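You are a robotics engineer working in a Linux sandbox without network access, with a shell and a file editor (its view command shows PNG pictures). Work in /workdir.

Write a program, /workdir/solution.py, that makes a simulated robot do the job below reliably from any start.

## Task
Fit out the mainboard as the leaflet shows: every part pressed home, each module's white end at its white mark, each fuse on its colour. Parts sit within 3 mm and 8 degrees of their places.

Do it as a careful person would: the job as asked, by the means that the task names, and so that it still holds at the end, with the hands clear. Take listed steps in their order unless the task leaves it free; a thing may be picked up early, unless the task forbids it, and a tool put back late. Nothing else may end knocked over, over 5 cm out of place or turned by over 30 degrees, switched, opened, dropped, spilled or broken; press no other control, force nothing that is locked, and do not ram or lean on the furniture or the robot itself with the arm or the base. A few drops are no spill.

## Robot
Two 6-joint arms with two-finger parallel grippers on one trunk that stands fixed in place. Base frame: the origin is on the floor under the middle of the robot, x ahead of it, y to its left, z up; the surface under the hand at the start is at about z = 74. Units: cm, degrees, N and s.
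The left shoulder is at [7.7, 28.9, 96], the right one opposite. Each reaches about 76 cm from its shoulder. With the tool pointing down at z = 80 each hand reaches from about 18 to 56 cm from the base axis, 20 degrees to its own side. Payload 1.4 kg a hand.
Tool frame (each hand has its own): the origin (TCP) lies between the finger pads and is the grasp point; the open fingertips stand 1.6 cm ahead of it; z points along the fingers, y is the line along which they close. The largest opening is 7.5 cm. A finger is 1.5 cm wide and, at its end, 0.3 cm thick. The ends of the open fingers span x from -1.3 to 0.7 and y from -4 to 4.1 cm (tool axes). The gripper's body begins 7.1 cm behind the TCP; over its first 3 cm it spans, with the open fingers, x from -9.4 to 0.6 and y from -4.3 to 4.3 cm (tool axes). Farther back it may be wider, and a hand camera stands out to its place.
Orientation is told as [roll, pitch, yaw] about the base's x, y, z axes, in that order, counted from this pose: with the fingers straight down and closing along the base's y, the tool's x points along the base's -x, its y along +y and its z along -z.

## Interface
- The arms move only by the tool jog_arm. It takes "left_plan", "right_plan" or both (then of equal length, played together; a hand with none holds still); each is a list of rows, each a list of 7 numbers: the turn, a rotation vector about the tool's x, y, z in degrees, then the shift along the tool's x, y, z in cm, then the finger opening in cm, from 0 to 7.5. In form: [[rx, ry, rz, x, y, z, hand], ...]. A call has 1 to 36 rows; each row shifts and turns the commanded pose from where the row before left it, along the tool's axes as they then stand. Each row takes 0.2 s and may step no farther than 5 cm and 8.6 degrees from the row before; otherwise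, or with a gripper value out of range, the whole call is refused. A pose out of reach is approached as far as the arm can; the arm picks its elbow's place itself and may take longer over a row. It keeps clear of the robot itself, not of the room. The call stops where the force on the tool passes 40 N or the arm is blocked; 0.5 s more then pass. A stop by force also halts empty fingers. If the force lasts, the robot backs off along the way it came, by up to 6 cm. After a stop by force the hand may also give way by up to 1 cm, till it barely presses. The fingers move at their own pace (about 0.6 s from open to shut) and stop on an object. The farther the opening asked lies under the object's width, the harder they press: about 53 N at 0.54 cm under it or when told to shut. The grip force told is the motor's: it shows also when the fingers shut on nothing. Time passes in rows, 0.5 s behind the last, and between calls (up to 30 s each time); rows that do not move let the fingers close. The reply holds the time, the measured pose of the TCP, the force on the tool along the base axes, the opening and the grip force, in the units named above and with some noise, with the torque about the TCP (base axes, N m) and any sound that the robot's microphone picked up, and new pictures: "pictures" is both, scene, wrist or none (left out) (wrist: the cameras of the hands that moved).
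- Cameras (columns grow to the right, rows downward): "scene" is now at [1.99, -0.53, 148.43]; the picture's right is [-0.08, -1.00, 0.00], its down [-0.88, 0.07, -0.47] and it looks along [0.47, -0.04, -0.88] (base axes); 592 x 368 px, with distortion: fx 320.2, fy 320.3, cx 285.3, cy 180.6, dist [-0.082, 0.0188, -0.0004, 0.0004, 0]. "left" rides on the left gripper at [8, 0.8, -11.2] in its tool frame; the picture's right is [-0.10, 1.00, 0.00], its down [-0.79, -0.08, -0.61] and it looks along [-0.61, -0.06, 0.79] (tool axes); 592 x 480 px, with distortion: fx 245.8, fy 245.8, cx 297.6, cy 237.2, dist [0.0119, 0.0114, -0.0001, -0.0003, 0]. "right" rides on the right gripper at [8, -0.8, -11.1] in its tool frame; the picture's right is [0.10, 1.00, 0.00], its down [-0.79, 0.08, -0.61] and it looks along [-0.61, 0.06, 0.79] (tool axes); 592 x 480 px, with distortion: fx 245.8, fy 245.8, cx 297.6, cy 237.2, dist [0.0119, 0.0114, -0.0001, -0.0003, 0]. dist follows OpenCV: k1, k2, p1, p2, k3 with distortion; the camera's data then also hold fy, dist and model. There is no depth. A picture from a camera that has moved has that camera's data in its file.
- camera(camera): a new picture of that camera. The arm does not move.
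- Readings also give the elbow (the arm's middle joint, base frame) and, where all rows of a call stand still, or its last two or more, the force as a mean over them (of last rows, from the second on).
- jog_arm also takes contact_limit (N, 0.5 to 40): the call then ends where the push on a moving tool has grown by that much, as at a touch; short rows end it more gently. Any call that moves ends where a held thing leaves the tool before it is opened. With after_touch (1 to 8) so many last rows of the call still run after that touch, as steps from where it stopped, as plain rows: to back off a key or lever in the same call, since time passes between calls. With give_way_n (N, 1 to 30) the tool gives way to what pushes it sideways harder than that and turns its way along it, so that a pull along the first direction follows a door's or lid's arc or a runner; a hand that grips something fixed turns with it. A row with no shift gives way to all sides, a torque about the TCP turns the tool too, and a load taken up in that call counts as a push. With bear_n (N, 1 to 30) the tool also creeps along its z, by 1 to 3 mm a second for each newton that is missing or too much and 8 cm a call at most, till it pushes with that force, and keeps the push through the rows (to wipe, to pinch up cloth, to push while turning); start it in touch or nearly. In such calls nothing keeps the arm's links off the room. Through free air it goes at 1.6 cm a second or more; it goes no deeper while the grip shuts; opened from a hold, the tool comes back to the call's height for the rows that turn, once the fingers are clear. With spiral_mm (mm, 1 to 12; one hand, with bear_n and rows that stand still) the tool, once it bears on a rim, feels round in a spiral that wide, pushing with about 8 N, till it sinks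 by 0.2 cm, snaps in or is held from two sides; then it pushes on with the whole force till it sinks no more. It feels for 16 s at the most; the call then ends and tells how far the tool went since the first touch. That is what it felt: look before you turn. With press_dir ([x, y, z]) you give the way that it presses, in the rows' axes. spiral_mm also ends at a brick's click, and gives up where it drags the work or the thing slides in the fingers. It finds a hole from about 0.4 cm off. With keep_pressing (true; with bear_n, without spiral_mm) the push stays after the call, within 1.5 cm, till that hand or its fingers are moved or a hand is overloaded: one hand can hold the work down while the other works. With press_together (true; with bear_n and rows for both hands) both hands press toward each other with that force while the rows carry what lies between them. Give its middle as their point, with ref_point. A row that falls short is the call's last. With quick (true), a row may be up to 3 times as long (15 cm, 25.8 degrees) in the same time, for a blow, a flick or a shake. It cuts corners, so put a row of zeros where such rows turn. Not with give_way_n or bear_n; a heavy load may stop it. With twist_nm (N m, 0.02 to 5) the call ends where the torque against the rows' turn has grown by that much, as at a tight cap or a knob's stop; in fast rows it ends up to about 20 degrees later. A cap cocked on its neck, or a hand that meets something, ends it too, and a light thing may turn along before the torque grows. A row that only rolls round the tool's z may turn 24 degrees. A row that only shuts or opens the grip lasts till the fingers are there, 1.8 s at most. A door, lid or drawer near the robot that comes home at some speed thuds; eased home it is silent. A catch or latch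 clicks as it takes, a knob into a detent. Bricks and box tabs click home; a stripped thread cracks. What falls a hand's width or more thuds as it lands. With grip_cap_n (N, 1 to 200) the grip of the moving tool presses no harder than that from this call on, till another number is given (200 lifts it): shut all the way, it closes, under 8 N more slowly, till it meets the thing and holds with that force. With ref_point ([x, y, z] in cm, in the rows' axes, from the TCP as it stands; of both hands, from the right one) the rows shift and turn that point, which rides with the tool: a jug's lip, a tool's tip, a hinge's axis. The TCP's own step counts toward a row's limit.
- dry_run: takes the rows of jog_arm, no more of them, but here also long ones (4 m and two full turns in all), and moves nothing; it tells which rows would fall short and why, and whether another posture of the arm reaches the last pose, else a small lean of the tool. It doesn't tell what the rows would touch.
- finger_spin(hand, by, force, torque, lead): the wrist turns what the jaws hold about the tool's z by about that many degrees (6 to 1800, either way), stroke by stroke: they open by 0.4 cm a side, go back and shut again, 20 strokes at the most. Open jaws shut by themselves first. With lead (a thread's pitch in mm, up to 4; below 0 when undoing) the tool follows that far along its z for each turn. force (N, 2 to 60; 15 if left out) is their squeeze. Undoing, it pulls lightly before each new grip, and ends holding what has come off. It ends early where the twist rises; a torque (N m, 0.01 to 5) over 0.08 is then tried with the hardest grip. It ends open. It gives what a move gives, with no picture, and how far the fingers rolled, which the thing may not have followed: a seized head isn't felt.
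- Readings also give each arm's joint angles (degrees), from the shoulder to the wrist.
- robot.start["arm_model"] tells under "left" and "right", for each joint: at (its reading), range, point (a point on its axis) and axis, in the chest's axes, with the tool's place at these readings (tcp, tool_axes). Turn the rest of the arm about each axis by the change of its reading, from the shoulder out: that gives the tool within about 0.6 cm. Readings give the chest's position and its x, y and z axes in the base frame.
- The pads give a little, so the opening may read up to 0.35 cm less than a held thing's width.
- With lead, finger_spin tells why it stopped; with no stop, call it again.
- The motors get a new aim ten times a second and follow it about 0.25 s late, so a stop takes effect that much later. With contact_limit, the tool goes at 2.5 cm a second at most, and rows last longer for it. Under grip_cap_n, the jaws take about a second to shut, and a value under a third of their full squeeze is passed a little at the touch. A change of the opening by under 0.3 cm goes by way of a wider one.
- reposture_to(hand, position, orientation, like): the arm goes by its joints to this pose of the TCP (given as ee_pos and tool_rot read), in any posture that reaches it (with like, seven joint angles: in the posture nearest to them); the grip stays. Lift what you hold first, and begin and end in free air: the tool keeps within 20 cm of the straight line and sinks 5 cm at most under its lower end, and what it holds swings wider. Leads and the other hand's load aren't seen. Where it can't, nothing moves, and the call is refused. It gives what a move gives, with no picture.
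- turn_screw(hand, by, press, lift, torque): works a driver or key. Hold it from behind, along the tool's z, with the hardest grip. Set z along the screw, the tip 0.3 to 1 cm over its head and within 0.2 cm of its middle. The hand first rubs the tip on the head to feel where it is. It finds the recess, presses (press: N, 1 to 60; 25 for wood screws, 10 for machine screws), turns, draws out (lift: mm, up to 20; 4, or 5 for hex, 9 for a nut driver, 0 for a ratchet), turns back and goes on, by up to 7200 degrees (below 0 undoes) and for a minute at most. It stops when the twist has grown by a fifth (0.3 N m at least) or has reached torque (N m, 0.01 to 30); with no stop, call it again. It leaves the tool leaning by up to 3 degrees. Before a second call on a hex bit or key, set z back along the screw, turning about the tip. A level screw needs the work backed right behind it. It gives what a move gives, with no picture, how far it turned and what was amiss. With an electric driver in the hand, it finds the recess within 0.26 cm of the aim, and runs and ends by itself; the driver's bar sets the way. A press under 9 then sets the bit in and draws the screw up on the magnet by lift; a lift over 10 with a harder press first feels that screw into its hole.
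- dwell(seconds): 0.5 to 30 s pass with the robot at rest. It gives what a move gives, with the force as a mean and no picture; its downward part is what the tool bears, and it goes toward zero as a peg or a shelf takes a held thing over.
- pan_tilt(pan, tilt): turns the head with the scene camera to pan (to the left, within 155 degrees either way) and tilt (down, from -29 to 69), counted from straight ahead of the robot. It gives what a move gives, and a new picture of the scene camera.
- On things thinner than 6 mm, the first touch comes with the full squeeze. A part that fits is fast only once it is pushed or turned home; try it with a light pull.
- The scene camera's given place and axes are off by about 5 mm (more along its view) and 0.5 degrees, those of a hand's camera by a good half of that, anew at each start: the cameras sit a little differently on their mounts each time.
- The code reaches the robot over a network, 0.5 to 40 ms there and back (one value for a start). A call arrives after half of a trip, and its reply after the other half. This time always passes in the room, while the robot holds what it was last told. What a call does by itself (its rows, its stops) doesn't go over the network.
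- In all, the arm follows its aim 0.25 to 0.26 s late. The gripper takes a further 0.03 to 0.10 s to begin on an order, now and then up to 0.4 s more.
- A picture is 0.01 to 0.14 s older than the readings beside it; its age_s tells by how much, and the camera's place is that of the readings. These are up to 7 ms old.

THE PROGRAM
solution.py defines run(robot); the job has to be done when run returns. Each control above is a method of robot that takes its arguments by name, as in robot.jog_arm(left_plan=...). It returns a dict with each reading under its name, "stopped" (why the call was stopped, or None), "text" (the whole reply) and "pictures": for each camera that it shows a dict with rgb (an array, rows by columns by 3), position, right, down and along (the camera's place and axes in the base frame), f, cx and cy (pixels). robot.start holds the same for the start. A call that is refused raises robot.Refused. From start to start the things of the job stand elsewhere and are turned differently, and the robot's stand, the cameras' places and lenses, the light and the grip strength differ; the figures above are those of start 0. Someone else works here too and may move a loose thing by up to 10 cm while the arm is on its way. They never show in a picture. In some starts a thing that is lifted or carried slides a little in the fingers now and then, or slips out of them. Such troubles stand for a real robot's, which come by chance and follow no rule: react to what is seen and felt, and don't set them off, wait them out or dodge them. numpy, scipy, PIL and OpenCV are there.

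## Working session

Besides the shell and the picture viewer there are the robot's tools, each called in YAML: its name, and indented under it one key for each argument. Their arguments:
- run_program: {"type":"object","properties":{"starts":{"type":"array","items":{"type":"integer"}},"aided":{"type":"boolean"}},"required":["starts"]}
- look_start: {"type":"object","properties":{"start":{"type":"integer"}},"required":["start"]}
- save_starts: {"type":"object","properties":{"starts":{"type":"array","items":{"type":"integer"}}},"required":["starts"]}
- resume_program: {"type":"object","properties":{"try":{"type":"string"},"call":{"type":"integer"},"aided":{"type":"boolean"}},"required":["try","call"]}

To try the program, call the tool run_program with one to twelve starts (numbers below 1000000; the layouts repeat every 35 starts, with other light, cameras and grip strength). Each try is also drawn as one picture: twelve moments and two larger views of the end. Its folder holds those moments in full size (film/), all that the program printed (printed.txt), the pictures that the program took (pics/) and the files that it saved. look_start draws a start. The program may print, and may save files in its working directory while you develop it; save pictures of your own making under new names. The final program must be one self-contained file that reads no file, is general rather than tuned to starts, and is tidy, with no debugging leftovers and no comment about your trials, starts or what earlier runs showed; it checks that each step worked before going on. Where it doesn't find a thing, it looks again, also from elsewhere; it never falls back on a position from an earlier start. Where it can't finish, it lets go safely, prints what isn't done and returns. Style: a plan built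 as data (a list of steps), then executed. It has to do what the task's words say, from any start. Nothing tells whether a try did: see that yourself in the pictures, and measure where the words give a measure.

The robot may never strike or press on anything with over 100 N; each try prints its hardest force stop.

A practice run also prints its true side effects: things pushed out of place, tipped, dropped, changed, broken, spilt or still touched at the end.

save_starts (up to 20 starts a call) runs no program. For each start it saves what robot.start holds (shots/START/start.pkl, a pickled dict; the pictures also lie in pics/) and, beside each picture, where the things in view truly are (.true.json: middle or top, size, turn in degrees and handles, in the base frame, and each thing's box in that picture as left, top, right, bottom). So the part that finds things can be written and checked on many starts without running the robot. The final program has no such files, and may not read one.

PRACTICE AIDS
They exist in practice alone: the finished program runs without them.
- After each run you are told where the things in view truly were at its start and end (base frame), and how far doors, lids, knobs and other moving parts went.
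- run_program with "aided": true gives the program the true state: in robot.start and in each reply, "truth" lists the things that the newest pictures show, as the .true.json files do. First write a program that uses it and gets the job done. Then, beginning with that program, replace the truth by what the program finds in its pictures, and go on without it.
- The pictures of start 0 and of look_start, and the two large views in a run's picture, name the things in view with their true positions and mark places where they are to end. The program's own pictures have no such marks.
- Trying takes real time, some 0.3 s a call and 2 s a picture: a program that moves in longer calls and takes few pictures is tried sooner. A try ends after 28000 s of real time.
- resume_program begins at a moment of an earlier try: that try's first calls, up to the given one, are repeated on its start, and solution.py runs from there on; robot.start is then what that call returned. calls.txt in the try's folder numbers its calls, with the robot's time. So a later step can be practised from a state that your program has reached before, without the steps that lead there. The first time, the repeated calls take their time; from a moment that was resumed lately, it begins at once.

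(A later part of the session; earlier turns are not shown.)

```bash
cd /workdir && cat src/s7_job.py
```

```text
# ------------------------------------------------------------------------------------------ job

@dataclass(frozen=True)
class Step:
    name: str
    kind: Kind
    at: tuple  # the socket's middle on the board

    @property
    def seat(self):
        return frame((*self.at, self.kind.rim - self.kind.depth))


PLAN = [
    Step("screen module", SCREEN, (-4.2, 4.3)),
    Step("processor module", PROCESSOR, (-4.0, 8.5)),
    *[Step(f"driver module {n}", DRIVER, (1.2, y)) for n, y in enumerate(AXES_Y, 1)],
    *[Step(f"relay {n}", RELAY, (x, -0.5)) for n, x in enumerate(RELAY_X, 1)],
    *[Step(f"{colour} fuse", FUSES[colour], (-4.0, y)) for colour, y in FUSE_Y.items()],
    *[Step(f"terminal plug {n}", PLUG, (5.55, y)) for n, y in enumerate(AXES_Y, 1)],
]


def sight_slack(view, point, along, across, angle):
    """A fit's slack that differs along the line of sight, where a picture tells least, and across it."""
    ray = unit(point - view.eye)
    slack = np.diag([across ** 2] * 3 + [angle ** 2] * 3)
    slack[:3, :3] += (along ** 2 - across ** 2) * np.outer(ray, ray)
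    return slack


class Grip:
    """A part in a hand."""

    def __init__(self, arm, kind, axis, pose):
        """`axis` is the part's own axis along which the flat pads hold it square and in their middle, if any."""
        self.arm, self.kind, self.axis, self.held = arm, kind, axis, inverse(arm.tool) @ pose
        way = Y if axis is None else self.held[:3, axis] * np.sign(self.held[1, axis])
        pivot = carry(self.held, kind.grip)
        self.held = frame(pivot * [1, 0, 1], turn(np.degrees(np.cross(way, Y)))) @ frame(-pivot) @ self.held

    @property
    def pose(self):
        return self.arm.tool @ self.held

    def tool_for(self, pose):
        return pose @ inverse(self.held)

    def refit(self, view, others, along, across, angle, start=np.zeros(6)):
        """Fit the part in the hand, letting it slide and pivot between the pads, from a twist in the tool's axes."""
        shape, closing, pivot = self.kind.shape, self.arm.tool[:3, 1], frame(carry(self.held, self.kind.grip))
        tightness = np.linalg.inv(sight_slack(view, carry(self.pose, shape.middle), along, across, angle))
        tightness[:3, :3] += np.outer(closing, closing) / 0.04 ** 2
        tightness[3:, 3:] += (np.eye(3) - np.outer(closing, closing)) / 0.4 ** 2
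        pose = self.arm.tool @ pivot @ nudge(start) @ inverse(pivot) @ self.held
        return fit(shape, pose, [view], others, np.linalg.inv(tightness), (4, 3, 2, 2))

    def feel(self):
        """Make sure that the fingers' opening suits the part."""
        if self.arm.gap < 0.25:
            raise Trouble(f"the {self.kind.name} is not in the hand")
        if self.axis is not None and not -0.5 < self.arm.gap - self.kind.widths[self.axis] < 0.45:
            raise Trouble(f"the {self.kind.name} is not square in the fingers")

    def check(self, view, others, fresh=False):
        """Follow the part if it has moved in the fingers, as it may well have if the grip is `fresh`."""
        kind, small = self.kind, self.kind in FUSES.values()
        self.feel()
        if self.axis is None:
            return
        poses = [self.refit(view, others, *slack).pose for slack in ((0.002, 0.004, 0.1), (0.15 if fresh else 0.05, 0.25, 2))]
        merits = [judge(view, kind, pose, others) + bonus for pose, bonus in zip(poses, (0 if fresh else 0.07, 0))]
        if max(merits) < 0.5:
            ray = unit(carry(self.pose, kind.grip) - view.eye) @ self.arm.tool[:3, :3]
            for slide, angle in itertools.product((-0.7, -0.35, 0, 0.35, 0.7), (0,) if small else (-14, 0, 14)):
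                start = np.r_[slide * unit(np.cross(ray, Y)), Y * angle]
                poses.append(self.refit(view, others, 0.08 if small else 0.2, 0.25, 2 if small else 6, start).pose)
                merits.append(judge(view, kind, poses[-1], others) - (0.18 if angle else 0.12))
        P('  held', np.array(merits[:2]), max(merits), np.argmax(merits), twist_between(self.held, inverse(self.arm.tool) @ poses[np.argmax(merits)]), 'gap', self.arm.gap)  #D
        self.held = inverse(self.arm.tool) @ poses[np.argmax(merits)]


class Job(Bench):
    """Moves the parts from the table into their sockets."""

    def __init__(self, robot):
        super().__init__(robot)
        self.grip, self.move = None, None
        self.site = None      # where the hand is at work
        self.upset = False    # whether something has gone wrong there
        self.plugged = False  # whether the next socket may hold its part

    def wanted(self):
        return [kind for kind in KINDS if any(step.kind is kind for step in PLAN[len(self.seated):])]

    def lacks(self, kind):
        """Whether fewer parts of a kind are known to lie about than are still needed."""
        return sum(part.kind is kind for part in self.loose) < sum(step.kind is kind for step in PLAN[len(self.seated):])

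    def recognise(self, view, part):
        """Bring a part's pose up to date from a close view; tell whether it lies much as was thought."""
        kind, before, others = part.kind, part.pose, self.things(part)
        supports = Ground([*self.fitted(self.board), *self.stand()])
        leaning, spot = part.awry and supports.close_to(part.middle), np.r_[part.middle[:2], foot(*part.thing)]
        guesses = [(kind, pose) for pose in [shifted(before, -spot), *attitudes(kind, part.awry, leaning)]]
        found = identify([view], spot, guesses, others, leaning, 2)
        P('hover', found and found.quality, found and twist_between(before, found.pose), LAST['options']); snap(G, view, [(found or part).thing], 'hover'); dump('hover', (kind.name, view, self.busy.tool, self.busy.gap, (found or part).pose, others))  #D
        if not found or found.quality < 0.58:
            self.loose.remove(part)
            raise Trouble(f"the {kind.name} is no longer where it was")
        part.pose = max(lookalikes(kind, found.pose), key=lambda pose: np.trace(inverse(before) @ pose))
        return norm(turn_of(inverse(before) @ part.pose)) < 9

    def make_sure_of_room(self, view, spot):
        """Raise the alarm if a part has turned up near a spot."""
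        ground = self.ground()
        for _, stray, _ in self.strays(view, self.things()):
            if norm(stray - spot) < 5.5 and not ground.close_to(stray):
                self.clutter[cell(stray)] = 2.4
                raise Trouble("something new lies in the way")

    def take(self, move):
        """Pick a part up, unless it turns out to lie so that another hold may suit it better."""
        arm, style, part, kind = move.arm, move.style, move.part, move.part.kind
        shape, holds, self.site = kind.shape, HOLDS[kind], part.middle
        width = kind.widths[holds.axes[move.hold]]

        def target():
            return style.aim(part) @ holds.tools[move.hold]

        def tips_at(height):
            return shifted(target(), Z * (height - carry(target(), FINGERTIPS)[:, 2].min()))

        def look():
            view = arm.look()
            poses = [part.pose, Patch(view, around(*part.thing, 0.2), 0.9, others).slide(*part.thing)[1]]
            poses = [fit(shape, pose, [view], others, sight_slack(view, part.middle, 0.3, 0.3, 1.5), (5, 3, 2, 2)).pose for pose in poses]
            merits = [judge(view, kind, pose, others) for pose in poses]
            old = part.pose  #D
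            part.pose = poses[int(merits[1] > merits[0] + 0.03)]
            P('look', np.array(merits), twist_between(old, part.pose), 'tips over foot', carry(arm.tool, FINGERTIPS)[:, 2].min() - foot(*part.thing), 'F', arm.lift, 'off', twist_between(target(), arm.tool)); snap(G, view, [part.thing], 'look'); dump('look', (kind.name, view, arm.tool, arm.gap, part.pose, others))  #D
            if max(merits) < 0.35:
                raise Trouble(f"the {kind.name} is not between the fingers")
            return twist_between(target(), arm.tool)

        arm.opening = min(width + 2 * style.clearance(kind) + 1.8, WIDEST)
        self.travel(arm, above(target(), 5.5))
        view = arm.look()
        if not self.recognise(view, part):
            return
        self.make_sure_of_room(view, part.middle)
        arm.opening, others = min(width + 2 * style.clearance(kind), WIDEST), self.things(part)
        for _ in range(3):
            arm.move(tips_at(carry(part.pose, shape.points)[:, 2].max() + 0.5), pace=1)
            off = look()
            arm.rebase()
            if norm(off[:2]) < 0.6 * style.play:
                break
        tips = carry(target(), FINGERTIPS)[:, 2]
        if tips.min() < foot(*part.thing) + 0.25:
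            for _ in range(3):
                arm.press(tips_at(foot(*part.thing) - 0.1), FINGERTIPS[tips.argmin()], [2, 4], rise=1.5)
                if norm(look()[:2]) < 0.25:
                    break
                arm.move(tips_at(foot(*part.thing) + 1.5))
                arm.rebase()
            else:
                arm.press(tips_at(foot(*part.thing) - 0.1), FINGERTIPS[tips.argmin()], [2, 4], rise=1.5)
            arm.move()
        else:
            arm.move(shifted(target(), Z * 0.1), pace=0.4)
            for _ in range(3):
                if -0.2 < twist_between(target(), arm.tool)[2] < 0.15:
                    break
                arm.rebase()
                arm.move(target(), pace=0.3)
            if twist_between(target(), arm.tool)[2] > 0.5:
                raise Trouble(f"the fingers do not get down beside the {kind.name}")
            look()
        self.loose.remove(part)
        grip, opening = Grip(arm, kind, None if style.skew else holds.axes[move.hold], part.pose), arm.opening
        arm.set_opening(0)
        try:
            grip.feel()
        except Trouble:
            arm.set_opening(opening)
            raise
        self.grip = grip
        arm.rebase()
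        arm.move(shifted(arm.tool, Z * 2), above(arm.tool, 3), pace=1)
        view = arm.look()
        self.grip.check(view, others, fresh=True)
        snap(G, view, [(shape, self.grip.pose)], 'held'); dump('held', (kind.name, view, arm.tool, arm.gap, self.grip.pose, others))  #D

    def let_go(self):
        arm, self.grip = self.grip.arm, None
        with suppress(Stopped):
            arm.move()
        arm.set_opening(arm.gap + 2 * RELEASE_PLAY + 0.1)
        arm.rebase()
        arm.move(shifted(arm.tool, Z * 3), pace=0.9)

    def set_down(self, pose, wary=True):
        """Put the held part on the table."""
        grip, arm, kind, self.site = self.grip, self.grip.arm, self.grip.kind, pose[:3, 3]
        self.travel(arm, grip.tool_for(shifted(pose, Z * 3)), grip)
        if wary:
            view = arm.look()
            grip.check(view, self.things())
            view.covered |= view.mask([around(kind.shape, grip.pose, 0.3)], 3)
            self.make_sure_of_room(view, pose[:3, 3])
        underside = (*carry(pose, kind.shape.middle)[:2], TABLE)
        arm.press(grip.tool_for(shifted(pose, -Z * 0.3)), carry(grip.held @ inverse(pose), underside), [2, 4], rise=1.5)
        P('set down', arm.lift, twist_between(pose, grip.pose))  #D
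        self.loose.insert(0, Part(kind, shifted(pose, (grip.pose - pose)[:3, 3] * [1, 1, 0]), awry=not upright(pose)))
        self.let_go()

    def unload(self):
        """Put the held part down wherever that is easiest."""
        grip, ground = self.grip, self.ground()
        stops = stopovers(RESTS[grip.kind], self.free_spots(ground))
        tools = grip.tool_for(stops)
        costs = awkwardness(tools, grip.arm.gap + 1.2, [grip.arm], ground)[0] + 20 * ~natural(tools) - stops[:, 2, 2]
        costs += 3 * (TABLE - carry_all(tools, FINGERTIPS)[..., 2].min(1)).clip(0) + 0.03 * norm(tools[:, :3, 3] - grip.arm.tool[:3, 3])
        self.set_down(stops[costs.argmin()], wary=False)

    def gauge(self, seat, guess):
        """The board as seen from here, how far the held part is from its seat, and the line of sight to it."""
        grip, arm, kind = self.grip, self.grip.arm, self.grip.kind
        view = arm.look()
        seen = self.see_board(view, guess, [(kind.shape, grip.pose)])
        grip.check(view, self.fitted(seen))
        off = twist_between(seat, inverse(seen) @ grip.pose)
        P('gauge', 'off', off, 'F', arm.lift, true_near(carry(grip.pose, kind.shape.middle))); snap(G, view, [(kind.shape, grip.pose), (BOARD, seen)], 'gauge'); dump('gauge', (kind.name, view, arm.tool, arm.gap, grip.pose, self.fitted(seen), seat))  #D
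        return seen, off, unit(carry(grip.pose, kind.shape.middle) - view.eye) @ seen[:3, :3]

    def plug_in(self, seat):
        """Line the held part up over its socket, push it in and let go; `seat` is its pose on the board."""
        grip, arm, kind, bias = self.grip, self.grip.arm, self.grip.kind, np.zeros(6)

        def goal(height):
            return grip.tool_for(board @ frame(seat[:3, 3] + probe + bias[:3] + Z * height, turn(bias[3:]) @ seat[:3, :3]))

        def nearest(off, ray, low, high):
            """The least distance from the socket's axis, between two heights, that the picture allows."""
            places = off[:3] + np.linspace(-0.3, 0.3, 13)[:, None] * ray
            return np.hypot(norm(places[:, :2]), places[:, 2] - places[:, 2].clip(low, high)).min()

        self.site = carry(self.board, seat[:3, 3])
        self.travel(arm, grip.tool_for(self.board @ shifted(seat, Z * (kind.depth + 2))), grip)
        board = self.gauge(seat, self.board)[0]
        unsure = unit(np.cross(arm.tool[:3, 1] @ board[:3, :3], Z))
        probes = itertools.cycle(np.outer([0, 0.15, -0.15, 0.28, -0.28], unsure))
        probe, ground, self.plugged = next(probes), self.ground(), True
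        for attempt in range(12):
            if arm.ease(goal(0)) < -4 or not ground.room(carry(goal(0.3), np.vstack([HAND.points, HAND.edge_points]))):
                raise Trouble(f"the {kind.name} sits too badly in the fingers")
            home, point = goal(0), grip.held[:3, 3]
            arm.press(shifted(home, Z * (kind.depth - 0.15)), point, np.linspace(0.5, 5, 10), rise=2.2, stir=0.3, twist=1)
            seen, off, ray = self.gauge(seat, board)
            off[:3] -= probe
            on_rim = off[2] > kind.depth - 0.35
            if nearest(off, ray, 0.15, kind.depth + 0.05) < 0.17:
                to_hand = inverse(arm.tool) @ shifted(seen, Z * 0.25)
                arm.push(shifted(home, Z * (kind.depth - 0.3)), point)
                seen, pushed, its_ray = self.gauge(seat, arm.tool @ to_hand)
                P('PUSHED', kind.name, 'try', attempt, 'sink', off[2] - pushed[2], 'z', pushed[2], 'near', nearest(pushed, its_ray, -0.1, 0.3))  #D
                if off[2] - pushed[2] > 0.2 and nearest(pushed, its_ray, -0.1, 0.3) < 0.15 + norm(probe):
                    break
                probe = next(probes) if on_rim and norm(off[:2]) < 0.12 else probe
            off[:3] += ray * np.clip((on_rim * kind.depth - off[2]) / ray[2], -0.3, 0.3)
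            gain = max(0.5, 0.85 - 0.1 * attempt) if on_rim else min(0.45, 0.35 / norm(off[:2]))
            bias -= off * [gain, gain, 0, 0.5, 0.5, 0.5]
        else:
            raise Trouble(f"the {kind.name} does not enter its socket")
        with suppress(Stopped):
            arm.press(home, point, [10, 0])
        self.let_go()

    def inspect(self, kind, seat):
        """The part at a seat as it appears from two sides, or None."""
        arm, pose, others = self.busy, self.board @ seat, self.fitted(self.board)
        corners, middle = around(kind.shape, pose, 0.8), carry(pose, kind.shape.middle)
        views = [view for view in [arm.look()] if view.merit(middle) > 0.1 and view.sees(around(kind.shape, pose, 0)).mean() > 0.7]
        poses, merits = self.outlooks(arm, corners)
        sights = unit(carry_all(poses, arm.mount[None, :3, 3])[:, 0] - middle)
        while len(views) < 2:
            parallax = norm(np.cross(sights, unit(views[0].eye - middle))).clip(0, 0.65) if views else 0.65
            self.glide(arm, poses[(merits.min(1) * parallax - 0.001 * norm(arm.angles(poses) - arm.angles(arm.tool))).argmax()])
            views.append(arm.look())
        for view in views:
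            view.pose = self.board @ inverse(self.see_board(view, self.board, [(kind.shape, pose)])) @ view.pose
        rough = identify(views, pose[:3, 3], [(kind, shifted(pose, -pose[:3, 3]))], others, True, 1.0)
        poses = [fit(kind.shape, start, views, others, [0.3, 0.3, 0.3, 3, 3, 3], (3, 2, 2)).pose
                 for start in [pose, shifted(pose, Z * 0.3), *([rough.pose] if rough else [])]]
        parts = [Part(kind, pose, np.mean([judge(view, kind, pose, others) for view in views]), True) for pose in poses]
        part = max(parts, key=lambda part: part.quality)
        P('seated?', kind.name, np.array([p.quality for p in parts]), twist_between(self.board @ seat @ frame(kind.shape.middle), part.pose @ frame(kind.shape.middle)), true_near(part.middle)); [snap(G, view, [part.thing, *others], 'seated') for view in views]; dump('seated', (kind.name, views, self.board, part.pose, others, seat))  #D
        return part if part.quality > 0.42 else None

    def press_home(self, part):
        """Push on the top of a plugged part with the shut fingertips."""
        over = np.r_[part.kind.grip[:2], 5]
        top, options = carry(part.pose, over - Z * part.kind.shape.cast(over, -Z[None])[0]), []
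        for yaw, tilt in itertools.product(range(-40, 41, 20), range(-40, 21, 10)):
            tip = FINGERTIPS.mean(0) if tilt == 0 else min(FINGERTIPS, key=lambda tip: pointing(yaw, tilt)[2] @ tip)
            options.append((frame(top, pointing(yaw, tilt)) @ frame(-tip), tip))
        costs = awkwardness(np.array([tool for tool, _ in options]), 0, self.arms, self.ground())
        side, best = np.unravel_index((costs - [[0.3 * (arm is self.busy)] for arm in self.arms]).argmin(), costs.shape)
        if np.isinf(costs[side, best]):
            return
        arm, (tool, tip) = self.arms[side], options[best]
        arm.opening = 0
        self.travel(arm, shifted(tool, Z * 2.5))
        seen = self.see_board(arm.look(), self.board, [part.thing])
        tool = seen @ inverse(self.board) @ shifted(tool, -Z * 0.15)
        for _ in range(5):
            arm.press(tool, tip, [1, 2, 4], rise=2)
            seen = self.see_board(arm.look(), seen, [part.thing])
            off = carry(self.board @ inverse(seen) @ arm.tool, tip) - top
            P('pressing', off)  #D
            if norm(off[:2]) < 0.25:
                arm.push(tool, tip)
                break
            tool = shifted(tool, off * [-0.7, -0.7, 0])
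        arm.move(shifted(tool, Z * 4))

    def make_fast(self, step):
        """Press a step's part until it is home; if it will not go, it counts as loose again."""
        kind, centre = step.kind, frame(step.kind.shape.middle)
        self.site = carry(self.board, step.seat[:3, 3])
        for attempt in range(3):
            part = self.inspect(kind, step.seat) or self.inspect(kind, step.seat)
            if not part:
                self.plugged = False
                raise Trouble(f"the {kind.name} is not in its socket")
            off = twist_between(self.board @ step.seat @ centre, part.pose @ centre)
            if attempt == 2 or off[2] < 0.12 + 0.03 * attempt and norm(off[3:]) < 5.5 or not within(off * [1, 1, 0, 1, 1, 1], 0.3, 14):
                break
            self.press_home(part)
        self.plugged = False
        self.loose = [other for other in self.loose if norm(other.middle - part.middle) > 1.2]
        if within(off, 0.23, 7):
            self.seated.append((kind.shape, step.seat))
        else:
            print(f"{step.name}: it sits wrongly")
            P('!!!!! sits wrongly', off)  #D
            self.loose.append(part)

    def choose(self, step, penalties):
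        """The best next move for a step, or None; a part that lies on the board goes first."""
        moves = []
        for part in self.loose:
            if part.kind is step.kind:
                ground = self.ground(part)
                moves.append(plan_move(part, self.board @ step.seat, self.arms, ground, self.free_spots(ground), penalties))
        return min(filter(None, moves), default=None,
                   key=lambda move: move.cost + 100 * max(0, 0.7 - move.part.quality) - 50 * self.on_board(move.part))

    def advance(self, step, penalties):
        """Bring a part that suits a step one move nearer to its socket, or else look for one."""
        self.move = move = self.choose(step, penalties)
        if not move:
            places = [part.middle for part in self.loose if part.kind is step.kind]
            self.survey(*((places[0], 6, self.wanted()) if places else (self.board[:3, 3], 50, [step.kind])))
            self.plugged = not any(part.kind is step.kind for part in self.loose)
            return
        T = move.part.pose @ HOLDS[step.kind].tools[move.hold]; P('=====', step.name, move.arm.side, 'axis', HOLDS[step.kind].axes[move.hold], 'tilt', np.degrees(np.arctan2(T[2, 0], -T[2, 2])), move.part.middle, move.part.quality, (move.style.play, move.style.skew), 'cost', move.cost, 'stop', None if move.stop is None else move.stop[:2, 3])  #D
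        self.take(move)
        if self.grip and move.stop is not None:
            self.set_down(move.stop @ inverse(move.style.aim(move.part)) @ move.part.pose)
        elif self.grip:
            self.plug_in(inverse(self.board) @ move.seat)

    def recover(self, step):
        """Free the working hand, and look anew at the place where things went wrong."""
        arm = self.busy
        if carry(arm.tool, FINGERTIPS)[:, 2].min() < TABLE + 5.5:
            with suppress(Stopped):
                arm.move(shifted(arm.tool, Z * 3), above(arm.tool, 4), pace=1)
        if self.grip and arm.gap > 0.3:
            self.plugged = False
            self.unload()
        self.grip = None
        if not self.plugged:
            self.survey(self.site, 12, self.wanted())
            if self.lacks(step.kind):
                self.survey(self.board[:3, 3], 50, [step.kind])
        self.upset = False

    def do(self, step):
        """Work on a step until its part is seen to be home."""
        penalties, done = np.zeros((len(self.arms), len(HOLDS[step.kind].tools))), len(self.seated)
        for _ in range(24):
            try:
                if self.upset:
                    self.recover(step)
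                elif self.plugged:
                    self.make_fast(step)
                else:
                    self.advance(step, penalties)
            except Trouble as trouble:
                print(f"{step.name}: {trouble}")
                P('!!!!!', step.name, trouble)  #D
                if self.move and not self.upset:
                    penalties[self.arms.index(self.move.arm)] += HOLDS[step.kind].like(self.move.hold)
                self.upset = True
            if len(self.seated) > done:
                return
        raise Trouble(f"giving up on the {step.name}")

    def withdraw(self):
        """Put down whatever is still held and take both hands clear of the work."""
        with suppress(Trouble):
            if self.grip:
                self.unload()
        with suppress(Trouble):
            if self.busy:
                self.park(self.busy)


def run(robot):
    robot = Rec(robot)  #D
    job = Job(robot)
    try:
        views = job.set_up()
        job.survey(job.board[:3, 3], 36, KINDS, False, views)
        for step in PLAN:
            job.do(step)
    except (Trouble, robot.Refused) as trouble:
        print(trouble)
    job.withdraw()
    missing = [step.name for step in PLAN[len(job.seated):]]
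    print("Not done: " + ", ".join(missing) if missing else "The mainboard is fitted out.")
```

```bash
cd /workdir && cat src/s3_vision.py
```

```text
# --------------------------------------------------------------------------------------- vision

def tint(rgb):
    """Colours as two log ratios and a log brightness, scaled by how much each varies on one surface."""
    red, green, blue = np.moveaxis(np.log(np.asarray(rgb, float) + 10), -1, 0)
    return np.stack([(red - green) / 0.085, (blue - green) / 0.11, (red + green + blue) / 3 / 0.22], -1)


def likeness_table():
    """For every colour of a 64-step cube, how well each paint explains it: in shade, in glare or in warm light."""
    cube = tint(np.stack(np.meshgrid(*[np.arange(2, 256, 4)] * 3, indexing="ij"), -1)).astype("f4")
    dull = {"table": (0, 25), "white": (0, 25), "black": (0, 10, 22), "finger": (0, 10, 22), "pcb": (0, 12, 28, 50, 80)}
    table = np.zeros((*cube.shape[:3], len(COLOURS)), "f4")
    for name, paint in PAINT.items():
        shades = (0.6, 0.8, 1.0, 1.3) if name == "white" else (0.3, 0.42, 0.56, 0.75, 1.0, 1.3)
        looks = [COLOURS[paint] * shade + glare * shade ** 0.5
                 for shade in shades for glare in dull.get(name, (-17, -9, 0, 12, 28, 50, 80))]
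        looks += [COLOURS[paint] * shade * [1.3, 1, 0.85] for shade in shades[:3] if name in ("green", "blue")]
        distance = np.full(cube.shape[:3], np.inf, "f4")
        for look in tint(np.clip(looks, 0, 255)).astype("f4"):
            distance = np.minimum(distance, ((cube - look) ** 2).sum(-1))
        table[..., paint] = 1 / (1 + (distance / 4) ** 2)
    return table


LIKENESS = likeness_table()


def plainness(rays):
    return (-unit(rays)[..., 2] / 0.25 - 2).clip(0, 1) * (22 / norm(rays)).clip(0, 1.2) ** 2


class View:
    """A picture without its lens distortion and colour cast, and where it was taken from."""

    def __init__(self, picture, pose, hand=()):
        self.pose, self.own_hand = pose, [(shape, inverse(pose) @ its_pose) for shape, its_pose in hand]
        self.f, self.centre = picture["f"], np.array([picture["cx"], picture["cy"]])
        self.size = np.array(picture["rgb"].shape[1::-1])
        lens = np.array([[self.f, 0, picture["cx"]], [0, picture.get("fy", self.f), picture["cy"]], [0, 0, 1]])
        ideal = np.array([[self.f, 0, picture["cx"]], [0, self.f, picture["cy"]], [0, 0, 1]])
        maps = cv2.initUndistortRectifyMap(lens, np.array(picture.get("dist", [0] * 5), float), None, ideal,
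                                           tuple(self.size), cv2.CV_32FC1)
        self.rgb = cv2.remap(picture["rgb"].astype("f4"), *maps, cv2.INTER_CUBIC, None, cv2.BORDER_REPLICATE)
        self.covered = self.mask([corners for shape, its_pose in hand for corners in carry(its_pose, shape.corners)], 3)
        self.covered |= ~self.holds(np.dstack(maps), 0)
        self.balance()

    def hide_shelf(self):
        pixels = np.moveaxis(np.indices(self.size), 0, -1)
        for height in SHELF_Z:
            self.covered |= self.on_level(pixels, min(height, self.eye[2] - 0.1))[..., 0].T < SHELF_EDGE + 0.3

    def balance(self):
        """Scale the colours so that the bare table, the warmest of the wide pale surfaces, has its usual one."""
        pixels = np.moveaxis(np.indices(self.size)[:, ::4, ::4], 0, -1)
        below = (norm(self.on_level(pixels, TABLE)[..., :2] - [45, 0]) < 45).T
        colours = self.rgb[::4, ::4][below & ~self.covered[::4, ::4]]
        red, green, blue = colours.T
        woody = colours[(red > 0.98 * green) & (red < 1.4 * green) & (blue < 0.87 * red) & (blue > 0.48 * green) & (green > 55)]
        if len(woody) > 200:
            warmth = np.log(woody[:, 0] / woody[:, 2])
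            wood = np.median(woody[abs(warmth - np.percentile(warmth, 75)) < 0.08], 0)
            self.rgb *= (COLOURS[PAINT["table"]] / wood).astype("f4")

    @property
    def hand(self):
        return [(shape, self.pose @ pose) for shape, pose in self.own_hand]

    @property
    def eye(self):
        return self.pose[:3, 3]

    def project(self, points):
        local = (np.asarray(points, float) - self.eye) @ self.pose[:3, :3]
        return self.centre + self.f * local[..., :2] / np.maximum(local[..., 2:], 0.2), local[..., 2]

    def outline(self, points):
        return cv2.convexHull(self.project(points)[0].round().astype("i4"))

    def rays(self, pixels):
        flat = (np.asarray(pixels, float) - self.centre) / self.f
        return np.concatenate([flat, np.ones_like(flat[..., :1])], -1) @ self.pose[:3, :3].T

    def on_level(self, pixels, height):
        """Where the rays of some pixels come down to a height."""
        rays = self.rays(pixels)
        return self.eye + rays * (height - self.eye[2]) / np.minimum(rays[..., 2:], -1e-3)

    def merit(self, points):
        """How well points show: 1 from 22 cm and steeply above, less from farther and flatter."""
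        return plainness(points - self.eye) * self.sees(points, 12)

    def holds(self, pixels, margin=4):
        return ((pixels > margin) & (pixels < self.size - 1 - margin)).all(-1)

    def sees(self, points, margin=4):
        """Whether points are in the picture and not behind the hand."""
        pixels, depth = self.project(points)
        return self.holds(pixels, margin) & (depth > 2) & ~self.read_off(self.covered, pixels)

    def read_off(self, image, pixels):
        return image[tuple(np.moveaxis(np.clip(pixels, 0, self.size - 1).astype(int), -1, 0)[::-1])]

    def mask(self, solids, margin):
        """Where some convex solids appear, widened by so many pixels."""
        mask = np.zeros(self.rgb.shape[:2], "u1")
        for corners in solids:
            if self.project(corners)[1].max() > 1:
                cv2.fillConvexPoly(mask, self.outline(corners), 1)
        return cv2.dilate(mask, cv2.getStructuringElement(cv2.MORPH_ELLIPSE, (2 * margin + 1,) * 2)) > 0

    @cached_property
    def bare(self):
        """Where the picture shows the table's wood."""
        red, green, blue = np.log(cv2.GaussianBlur(self.rgb, (0, 0), 1).clip(0) + 10).transpose(2, 0, 1)
        woody = (abs(red - blue - 0.43) < 0.2) & (abs(red - green - 0.34 * (red - blue)) < 0.06) & (green > np.log(80))
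        _, labels, stats, _ = cv2.connectedComponentsWithStats(cv2.morphologyEx(woody.astype("u1"), cv2.MORPH_OPEN, np.ones((3, 3))))
        return (labels > 0) & (stats[labels, cv2.CC_STAT_AREA] > 300)

    def shows_table(self, points, things):
        """Whether the rays through points end on the bare table or on one of some known things."""
        known = self.bare | self.mask([corners for shape, pose in things for corners in carry(pose, shape.corners)], 5)
        return self.sees(points) & self.read_off(known, self.project(points)[0])

    def blobs(self, hues, things, height):
        """The hue, the middle at a height, and the area of each coloured patch that no known thing accounts for."""
        likeness = LIKENESS[tuple(np.moveaxis(np.clip(self.rgb // 4, 0, 63).astype(int), -1, 0))]
        plain = np.maximum(likeness[..., PAINT["table"]], 0.4)
        for paint in {paint for shape, _ in things for paint in shape.paints}:
            solids = [corners for shape, pose in things for corners in carry(pose, shape.corners[shape.paints == paint])]
            plain = np.maximum(plain, self.mask(solids, 3) * likeness[..., paint] * 1.3)
        for hue in hues:
            odd = likeness[..., [PAINT[paint] for paint in hue]].max(-1) > plain
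            odd = cv2.morphologyEx((odd & ~self.covered).astype("u1"), cv2.MORPH_OPEN, np.ones((2, 2)))
            _, _, stats, middles = cv2.connectedComponentsWithStats(cv2.morphologyEx(odd, cv2.MORPH_CLOSE, np.ones((7, 7))))
            spots = self.on_level(middles[1:], height)
            areas = stats[1:, cv2.CC_STAT_AREA] * (self.project(spots)[1] / self.f) ** 2 / norm(self.rays(middles[1:]))
            yield from ((hue, spot, area) for spot, area in zip(spots, areas))

    def likeness(self, pixels):
        """How well each paint explains the colours at a grid of pixels; nothing where they are hidden."""
        grid = np.asarray(pixels, "f4")
        rgb = cv2.remap(self.rgb, grid, None, cv2.INTER_LINEAR)
        shown = cv2.remap((~self.covered).astype("u1"), grid, None, cv2.INTER_NEAREST)
        return LIKENESS[tuple(np.moveaxis(np.clip(rgb // 4, 0, 63).astype(int), -1, 0))] * shown[..., None]


def cast(things, eye, rays):
    """Like Shape.cast for a list of (shape, pose); what hits none of them sees the table."""
    reach, paint = np.full(len(rays), np.inf), np.full(len(rays), PAINT["table"])
    for shape, pose in things:
        its_reach, its_paint = shape.cast(carry(inverse(pose), eye), rays @ pose[:3, :3])
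        paint = np.where(its_reach < reach, its_paint, paint)
        reach = np.minimum(reach, its_reach)
    return reach, paint


@dataclass
class Edges:
    """Where a picture shows the edges of a model, measured across each edge in pixels."""
    index: np.ndarray
    offset: np.ndarray
    weight: np.ndarray
    slopes: np.ndarray  # the offset that each part of a twist of the model, and a blur bias, explains


def find_edges(view, shape, pose, others, search):
    """Look up to `search` pixels to either side of each visible edge for its change of colour."""
    things, eye = [(shape, pose), *others, *view.hand], view.eye
    points = carry(pose, shape.edge_points)
    pixels, depth = view.project(points)
    index = np.flatnonzero(view.holds(pixels) & (depth > 2))
    index = index[cast(things, eye, points[index] - eye)[0] > 1 - 0.01 / depth[index]]
    rays = points[index] - eye
    across = np.cross(unit(rays), shape.edge_ways[index] @ pose[:3, :3].T)
    aside = unit(across) * depth[index, None] / view.f
    sides = cast(things, eye, np.vstack([rays + k * aside for k in (-1.2, -0.5, -0.03, 0.03, 0.5, 1.2)]))[1].reshape(6, -1)
    keep = (sides[0] == sides[1]) & (sides[2] != sides[3]) & (sides[4] == sides[5]) & (sides[0] != sides[5])
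    keep &= (sides != PAINT["pin"]).all(0) & (norm(across) > 0.3)
    index, across, sides = index[keep], unit(across[keep]), sides[:, keep]
    if not len(index):
        return Edges(index, np.zeros(0), np.zeros(0), np.zeros((0, 7)))
    gradient = (across @ view.pose[:3, :3])[:, :2]
    normal = unit(gradient)
    steps = np.arange(-search - 1.5, search + 1.51, 0.5)
    profile = 0
    for along in (-0.8, 0, 0.8):
        grid = (pixels[index] + along * normal[:, ::-1] * [1, -1])[:, None] + steps[:, None] * normal[:, None]
        profile = profile + cv2.remap(view.rgb, grid.astype("f4"), None, cv2.INTER_CUBIC, None, cv2.BORDER_REPLICATE) / 3
    expected = unit(COLOURS[sides[5]] - COLOURS[sides[0]])
    change = profile[:, 4:] - profile[:, :-4]
    response = (change * expected[:, None]).sum(2)
    inner, steps = response[:, 1:-1], steps[3:-3]
    peaks = (inner >= response[:, :-2]) & (inner > response[:, 2:]) & (inner > 6)
    merit = peaks * np.abs(inner) ** 1.5 / (norm(change)[:, 1:-1] + 1e-6) * np.exp(-0.5 * (steps / search) ** 2)
    best, rows = merit.argmax(1), np.arange(len(index))
    before, peak, after = (response[rows, best + k] for k in range(3))
    found = merit.max(1) > 0
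    offset = found * (steps[best] + 0.25 * (before - after) / np.minimum(before - 2 * peak + after, -1e-6))
    push = across @ pose[:3, :3] * (view.f / depth[index] / norm(gradient))[:, None]
    lever = np.radians(np.cross(shape.edge_points[index] - shape.middle, push))
    return Edges(index, offset, found * np.clip(peak / 30, 0, 1), np.c_[push, lever, expected.sum(1) / 3 ** 0.5])


@dataclass
class Fit:
    pose: np.ndarray
    share: float  # of the edge points in sight, the share that lies on an edge of the picture
    count: int
    shifts: np.ndarray  # how far from the pose each view has the shape


def fit(shape, pose, views, others=(), slack=None, searches=(4, 3, 2, 2), shifts=None):
    """Move a shape until its edges lie on those in the views.

    `slack` is the covariance (or the six deviations) of a twist about the shape's middle, along
    the base's axes, by which it may plausibly move.  Views that disagree a little on where things
    are each get a shift of their own, starting from the given `shifts`.
    """
    slack = np.array([2, 2, 2, 10, 10, 10.0]) if slack is None else np.asarray(slack, float)
    slack = np.diag(slack ** 2) if slack.ndim == 1 else slack
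    centre, drift = frame(shape.middle), 1e-4 if shifts is None else 0.25
    expected, shifts = pose @ centre, np.zeros((len(views), 3)) if shifts is None else shifts
    for search in searches:
        found = [find_edges(view, shape, shifted(pose, shift), others, search) for view, shift in zip(views, shifts)]
        offset, weight, slopes = (np.concatenate([getattr(e, k) for e in found]) for k in ("offset", "weight", "slopes"))
        slopes = np.c_[slopes, block_diag(*[e.slopes[:, :3] @ pose[:3, :3].T for e in found])]
        axes = np.kron(np.eye(2), pose[:3, :3])
        prior = block_diag(axes.T @ np.linalg.inv(slack) @ axes, 1 / 0.2 ** 2, np.eye(shifts.size) / drift ** 2)
        pull = prior @ np.r_[twist_between(pose @ centre, expected) @ axes, 0, -shifts.ravel()]
        step = np.zeros(len(prior))
        for scale in np.maximum(search / np.array([1.5, 2, 3, 4, 5, 6, 6]), 0.4):
            trust = weight / (1 + ((offset - slopes @ step) / scale) ** 2) / (1.5 * scale) ** 2
            step = np.linalg.solve(slopes.T @ (slopes * trust[:, None]) + prior, slopes.T @ (trust * offset) + pull)
        pose, shifts = pose @ centre @ nudge(step) @ inverse(centre), shifts + step[7:].reshape(-1, 3)
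    good = (weight > 0) & (np.abs(offset - slopes @ step) < 0.7)
    return Fit(pose, good.sum() / max(len(good), 1), good.sum(), shifts)


class Patch:
    """A piece of a view, on a coarse grid, in which poses of shapes are tried out by their colours."""

    def __init__(self, view, points, reach, others=(), cells=34):
        self.view = view
        pixels, depth = view.project(points)
        low, high = np.maximum(pixels.min(0), -40), np.minimum(pixels.max(0), view.size + 40)
        self.stride = max(0.8, np.sqrt(np.prod(np.maximum(high - low, 8))) / cells)
        self.margin = int(np.ceil(reach * view.f / max(depth.mean(), 5) / self.stride))
        counts = np.maximum((high - low) // self.stride, 2) + 2 * self.margin + 1
        grid = low + self.stride * (np.stack(np.meshgrid(*map(np.arange, counts)), -1) - self.margin)
        self.inner = (slice(self.margin, -self.margin),) * 2
        self.rays = view.rays(grid[self.inner])
        self.likeness = view.likeness(grid)
        self.shown = (self.likeness.sum(2) > 0).astype("f4")
        reach, behind = cast(others, view.eye, view.rays(grid).reshape(-1, 3))
        plain = np.take_along_axis(self.likeness, behind.reshape(*grid.shape[:2], 1), 2)[..., 0]
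        self.plain = np.maximum(plain, self.likeness[..., PAINT["table"]])

    def paints(self, shape, pose):
        return cast([(shape, pose)], self.view.eye, self.rays.reshape(-1, 3))[1].reshape(self.rays.shape[:2])

    def slide(self, shape, pose, weights=None):
        """Slide a pose sideways to where it best explains the patch; give its merit and the new pose."""
        paints = self.paints(shape, pose)
        merit = np.zeros((2 * self.margin + 1,) * 2, "f4")
        for paint in set(np.unique(paints)) - {PAINT["table"], PAINT["pin"]}:
            gain = (self.likeness[..., paint] - self.plain) * (weights or {}).get(paint, 1)
            merit += cv2.matchTemplate(gain, (paints == paint).astype("f4"), cv2.TM_CCORR)
        _, best, _, where = cv2.minMaxLoc(merit)
        middle = carry(pose, shape.middle)
        pixel = self.view.project(middle)[0] + (np.array(where) - self.margin) * self.stride
        return best * self.stride ** 2, shifted(pose, self.view.on_level(pixel, middle[2]) - middle)

    def agreement(self, shape, pose, hue):
        """From 0 to 1: how well each of a pose's paints matches the patch, with none of its hue left over around it."""
        paints = self.paints(shape, pose)
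        likeness, plain, shown = self.likeness[self.inner], self.plain[self.inner], self.shown[self.inner]
        body = (paints != PAINT["table"]) & (paints != PAINT["pin"])
        matched = np.take_along_axis(likeness, paints[..., None], 2)[..., 0]
        areas, sums = (np.bincount(paints[body], values[body], len(PAINT)) for values in (shown, matched))
        weights = np.sqrt(areas) * np.where(np.arange(len(PAINT)) == PAINT["white"], 1.5, 1)
        match = np.exp(weights @ np.log(0.05 + sums / (areas + 1e-6)) / (weights.sum() + 1e-6))
        width = max(2, round(0.22 * np.sqrt(body.sum())))
        ring = cv2.dilate(body.astype("u1"), np.ones((2 * width + 1,) * 2)) > cv2.dilate(body.astype("u1"), np.ones((3, 3)))
        spill = (ring * np.clip(likeness[..., PAINT[hue]] - plain, 0, 1)).sum()
        return match * areas.sum() / (areas.sum() + 2.5 * spill + 0.5 * (body * (1 - shown)).sum() + 1)


def foot(shape, pose):
    return carry(pose, shape.points)[:, 2].min()


def upright(pose):
    return pose[2, 2] > 0.97


def spun(pose, shape, angle):
    """A pose turned about the vertical through the shape's middle."""
    middle = carry(pose, shape.middle)
    return frame(middle, turn(Z * angle)) @ frame(-middle) @ pose


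def locate_board(view, pose, reach, angles=(0,), others=()):
    """Fit the board in a view from a guess that may be `reach` cm off."""
    accents = {PAINT[name]: 4 for name in ("green", "blue", "yellow", "red", "white")}
    patch = Patch(view, carry(pose, BOARD.points), reach, cells=110)
    _, pose = max((patch.slide(BOARD, spun(pose, BOARD, angle), accents) for angle in angles), key=lambda m: m[0])
    slack = [2, 2, 1, 4, 4, 5] if view.own_hand else [2, 2, 0.3, 0.3, 0.3, 6]
    return fit(BOARD, pose, [view], others, slack, (10, 8, 6, 4, 3, 2, 2) if view.own_hand else (4, 3, 2, 2))


@dataclass(eq=False)
class Part:
    kind: Kind
    pose: np.ndarray
    quality: float = 1.0
    awry: bool = False  # whether it may lie otherwise than upright on the table

    @property
    def middle(self):
        return carry(self.pose, self.kind.shape.middle)

    @property
    def thing(self):
        return self.kind.shape, self.pose


def lookalikes(kind, pose):
    """The poses in which a part is as good as in a given one."""
    return [pose] if kind.keyed else [pose, pose @ kind.reversal]


def around(shape, pose, margin):
    """The corners of a box that holds a shape with some margin."""
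    return carry(pose, shape.middle + (shape.high - shape.low + 2 * margin) * (CUBE - 0.5))


def judge(view, kind, pose, others=()):
    """From 0 to 1: how well a part at a pose agrees with a view in its edges and in its colours."""
    edges = find_edges(view, kind.shape, pose, others, 2)
    good = ((edges.weight > 0) & (abs(edges.offset) < 0.8)).sum()
    colours = Patch(view, around(kind.shape, pose, 0.5), 0.01, others, 44).agreement(kind.shape, pose, kind.hue)
    return float(np.sqrt(colours * good / max(len(edges.index), 18)))


def attitudes(kind, toppled, leaning):
    """Poses over the origin in which a part may be found, on the bare table or leaning on something."""
    if kind in FUSES.values():
        toppled = True
    elif not toppled:
        leaning = False
    rests = RESTS[kind] if toppled else RESTS[kind][:1]
    rests = [rest for rest in rests if kind.keyed or rest[2, 0] + rest[2, 1] > -1e-3]
    if leaning:
        rests += [frame(rotation=turn(24 * turn(Z * angle)[0])) @ rest for angle in range(0, 360, 60) for rest in rests]
        rests += [np.eye(4)] if kind in FUSES.values() else []
    return [frame(-Z * foot(kind.shape, rest), turn(Z * angle)) @ rest for rest in rests
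            for angle in range(0, 180 if not kind.keyed and abs(rest[2, 2]) > 0.99 else 360, 15)]


def identify(views, spot, guesses, others, leaning, reach=1.3):
    """The part that best explains what some views, the best one first, show within reach of a spot; or None.

    The guesses are pairs of a kind and a pose over the origin, which stands for the spot.
    """
    def tried_out(kind, pose):
        pose = fit(kind.shape, pose, views[:1], others, slack, (4, 3, 2)).pose
        return Part(kind, pose, judge(views[0], kind, pose, others))

    half = max(kind.shape.radius for kind, _ in guesses) + 0.2
    patch = Patch(views[0], spot + (CUBE - [0.5, 0.5, 0]) * [1.7 * half, 1.7 * half, 2.2], reach, others)
    ranked = sorted(((*patch.slide(kind.shape, shifted(pose, spot), {PAINT["white"]: 2}), kind) for kind, pose in guesses),
                    key=lambda guess: -guess[0])
    slack, tried, parts = [0.6, 0.6, 0.6, 12, 12, 12] if leaning else [0.6, 0.6, 0.15, 1, 1, 10], [], []
    for merit, pose, kind in ranked:
        if merit <= 0.65 * max(ranked[0][0], 0) or len(tried) == (14 if leaning else 7):
            break
        if not any(kind is other and norm(turn_of(inverse(pose) @ its_pose)) < 20 for other, its_pose in tried):
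            tried.append((kind, pose))
            parts.append(tried_out(kind, pose))
    parts.sort(key=lambda part: -part.quality)
    parts = [part for part in parts[:4] if part.quality > 0.8 * parts[0].quality]
    parts += [tried_out(part.kind, part.pose @ part.kind.reversal) for part in parts[:1] if part.kind.keyed]
    if len(views) > 1:
        parts = [triangulate(views, part, others, slack) for part in parts]
    LAST['options'] = [(round(p.quality, 2), np.round(turn_of(p.pose)).tolist()) for p in parts]  #D
    return max(parts, key=lambda part: part.quality + 0.04 * upright(part.pose), default=None)


def triangulate(views, part, others, slack):
    """Fit a part that was found in one view to several."""
    shape = part.kind.shape
    places = np.array([carry(Patch(view, around(shape, part.pose, 0.2), 1.2, others).slide(shape, part.pose)[1], shape.middle)
                       for view in views])
    rays = unit(places - [view.eye for view in views])
    across = np.eye(3) - rays[:, :, None] * rays[:, None]
    misses = across @ (places - part.middle)[..., None]
    move = np.linalg.solve(across.sum(0) + np.diag(0.25 / np.array(slack[:3])) ** 2, misses.sum(0))[:, 0]
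    found = fit(shape, shifted(part.pose, move), views, others, slack, (3, 3, 2, 2), misses[..., 0] - across @ move)
    qualities = [judge(view, part.kind, shifted(found.pose, shift), others) for view, shift in zip(views, found.shifts)]
    return Part(part.kind, found.pose, np.mean(sorted(qualities)[-max(2, len(views) - 1):]))
```

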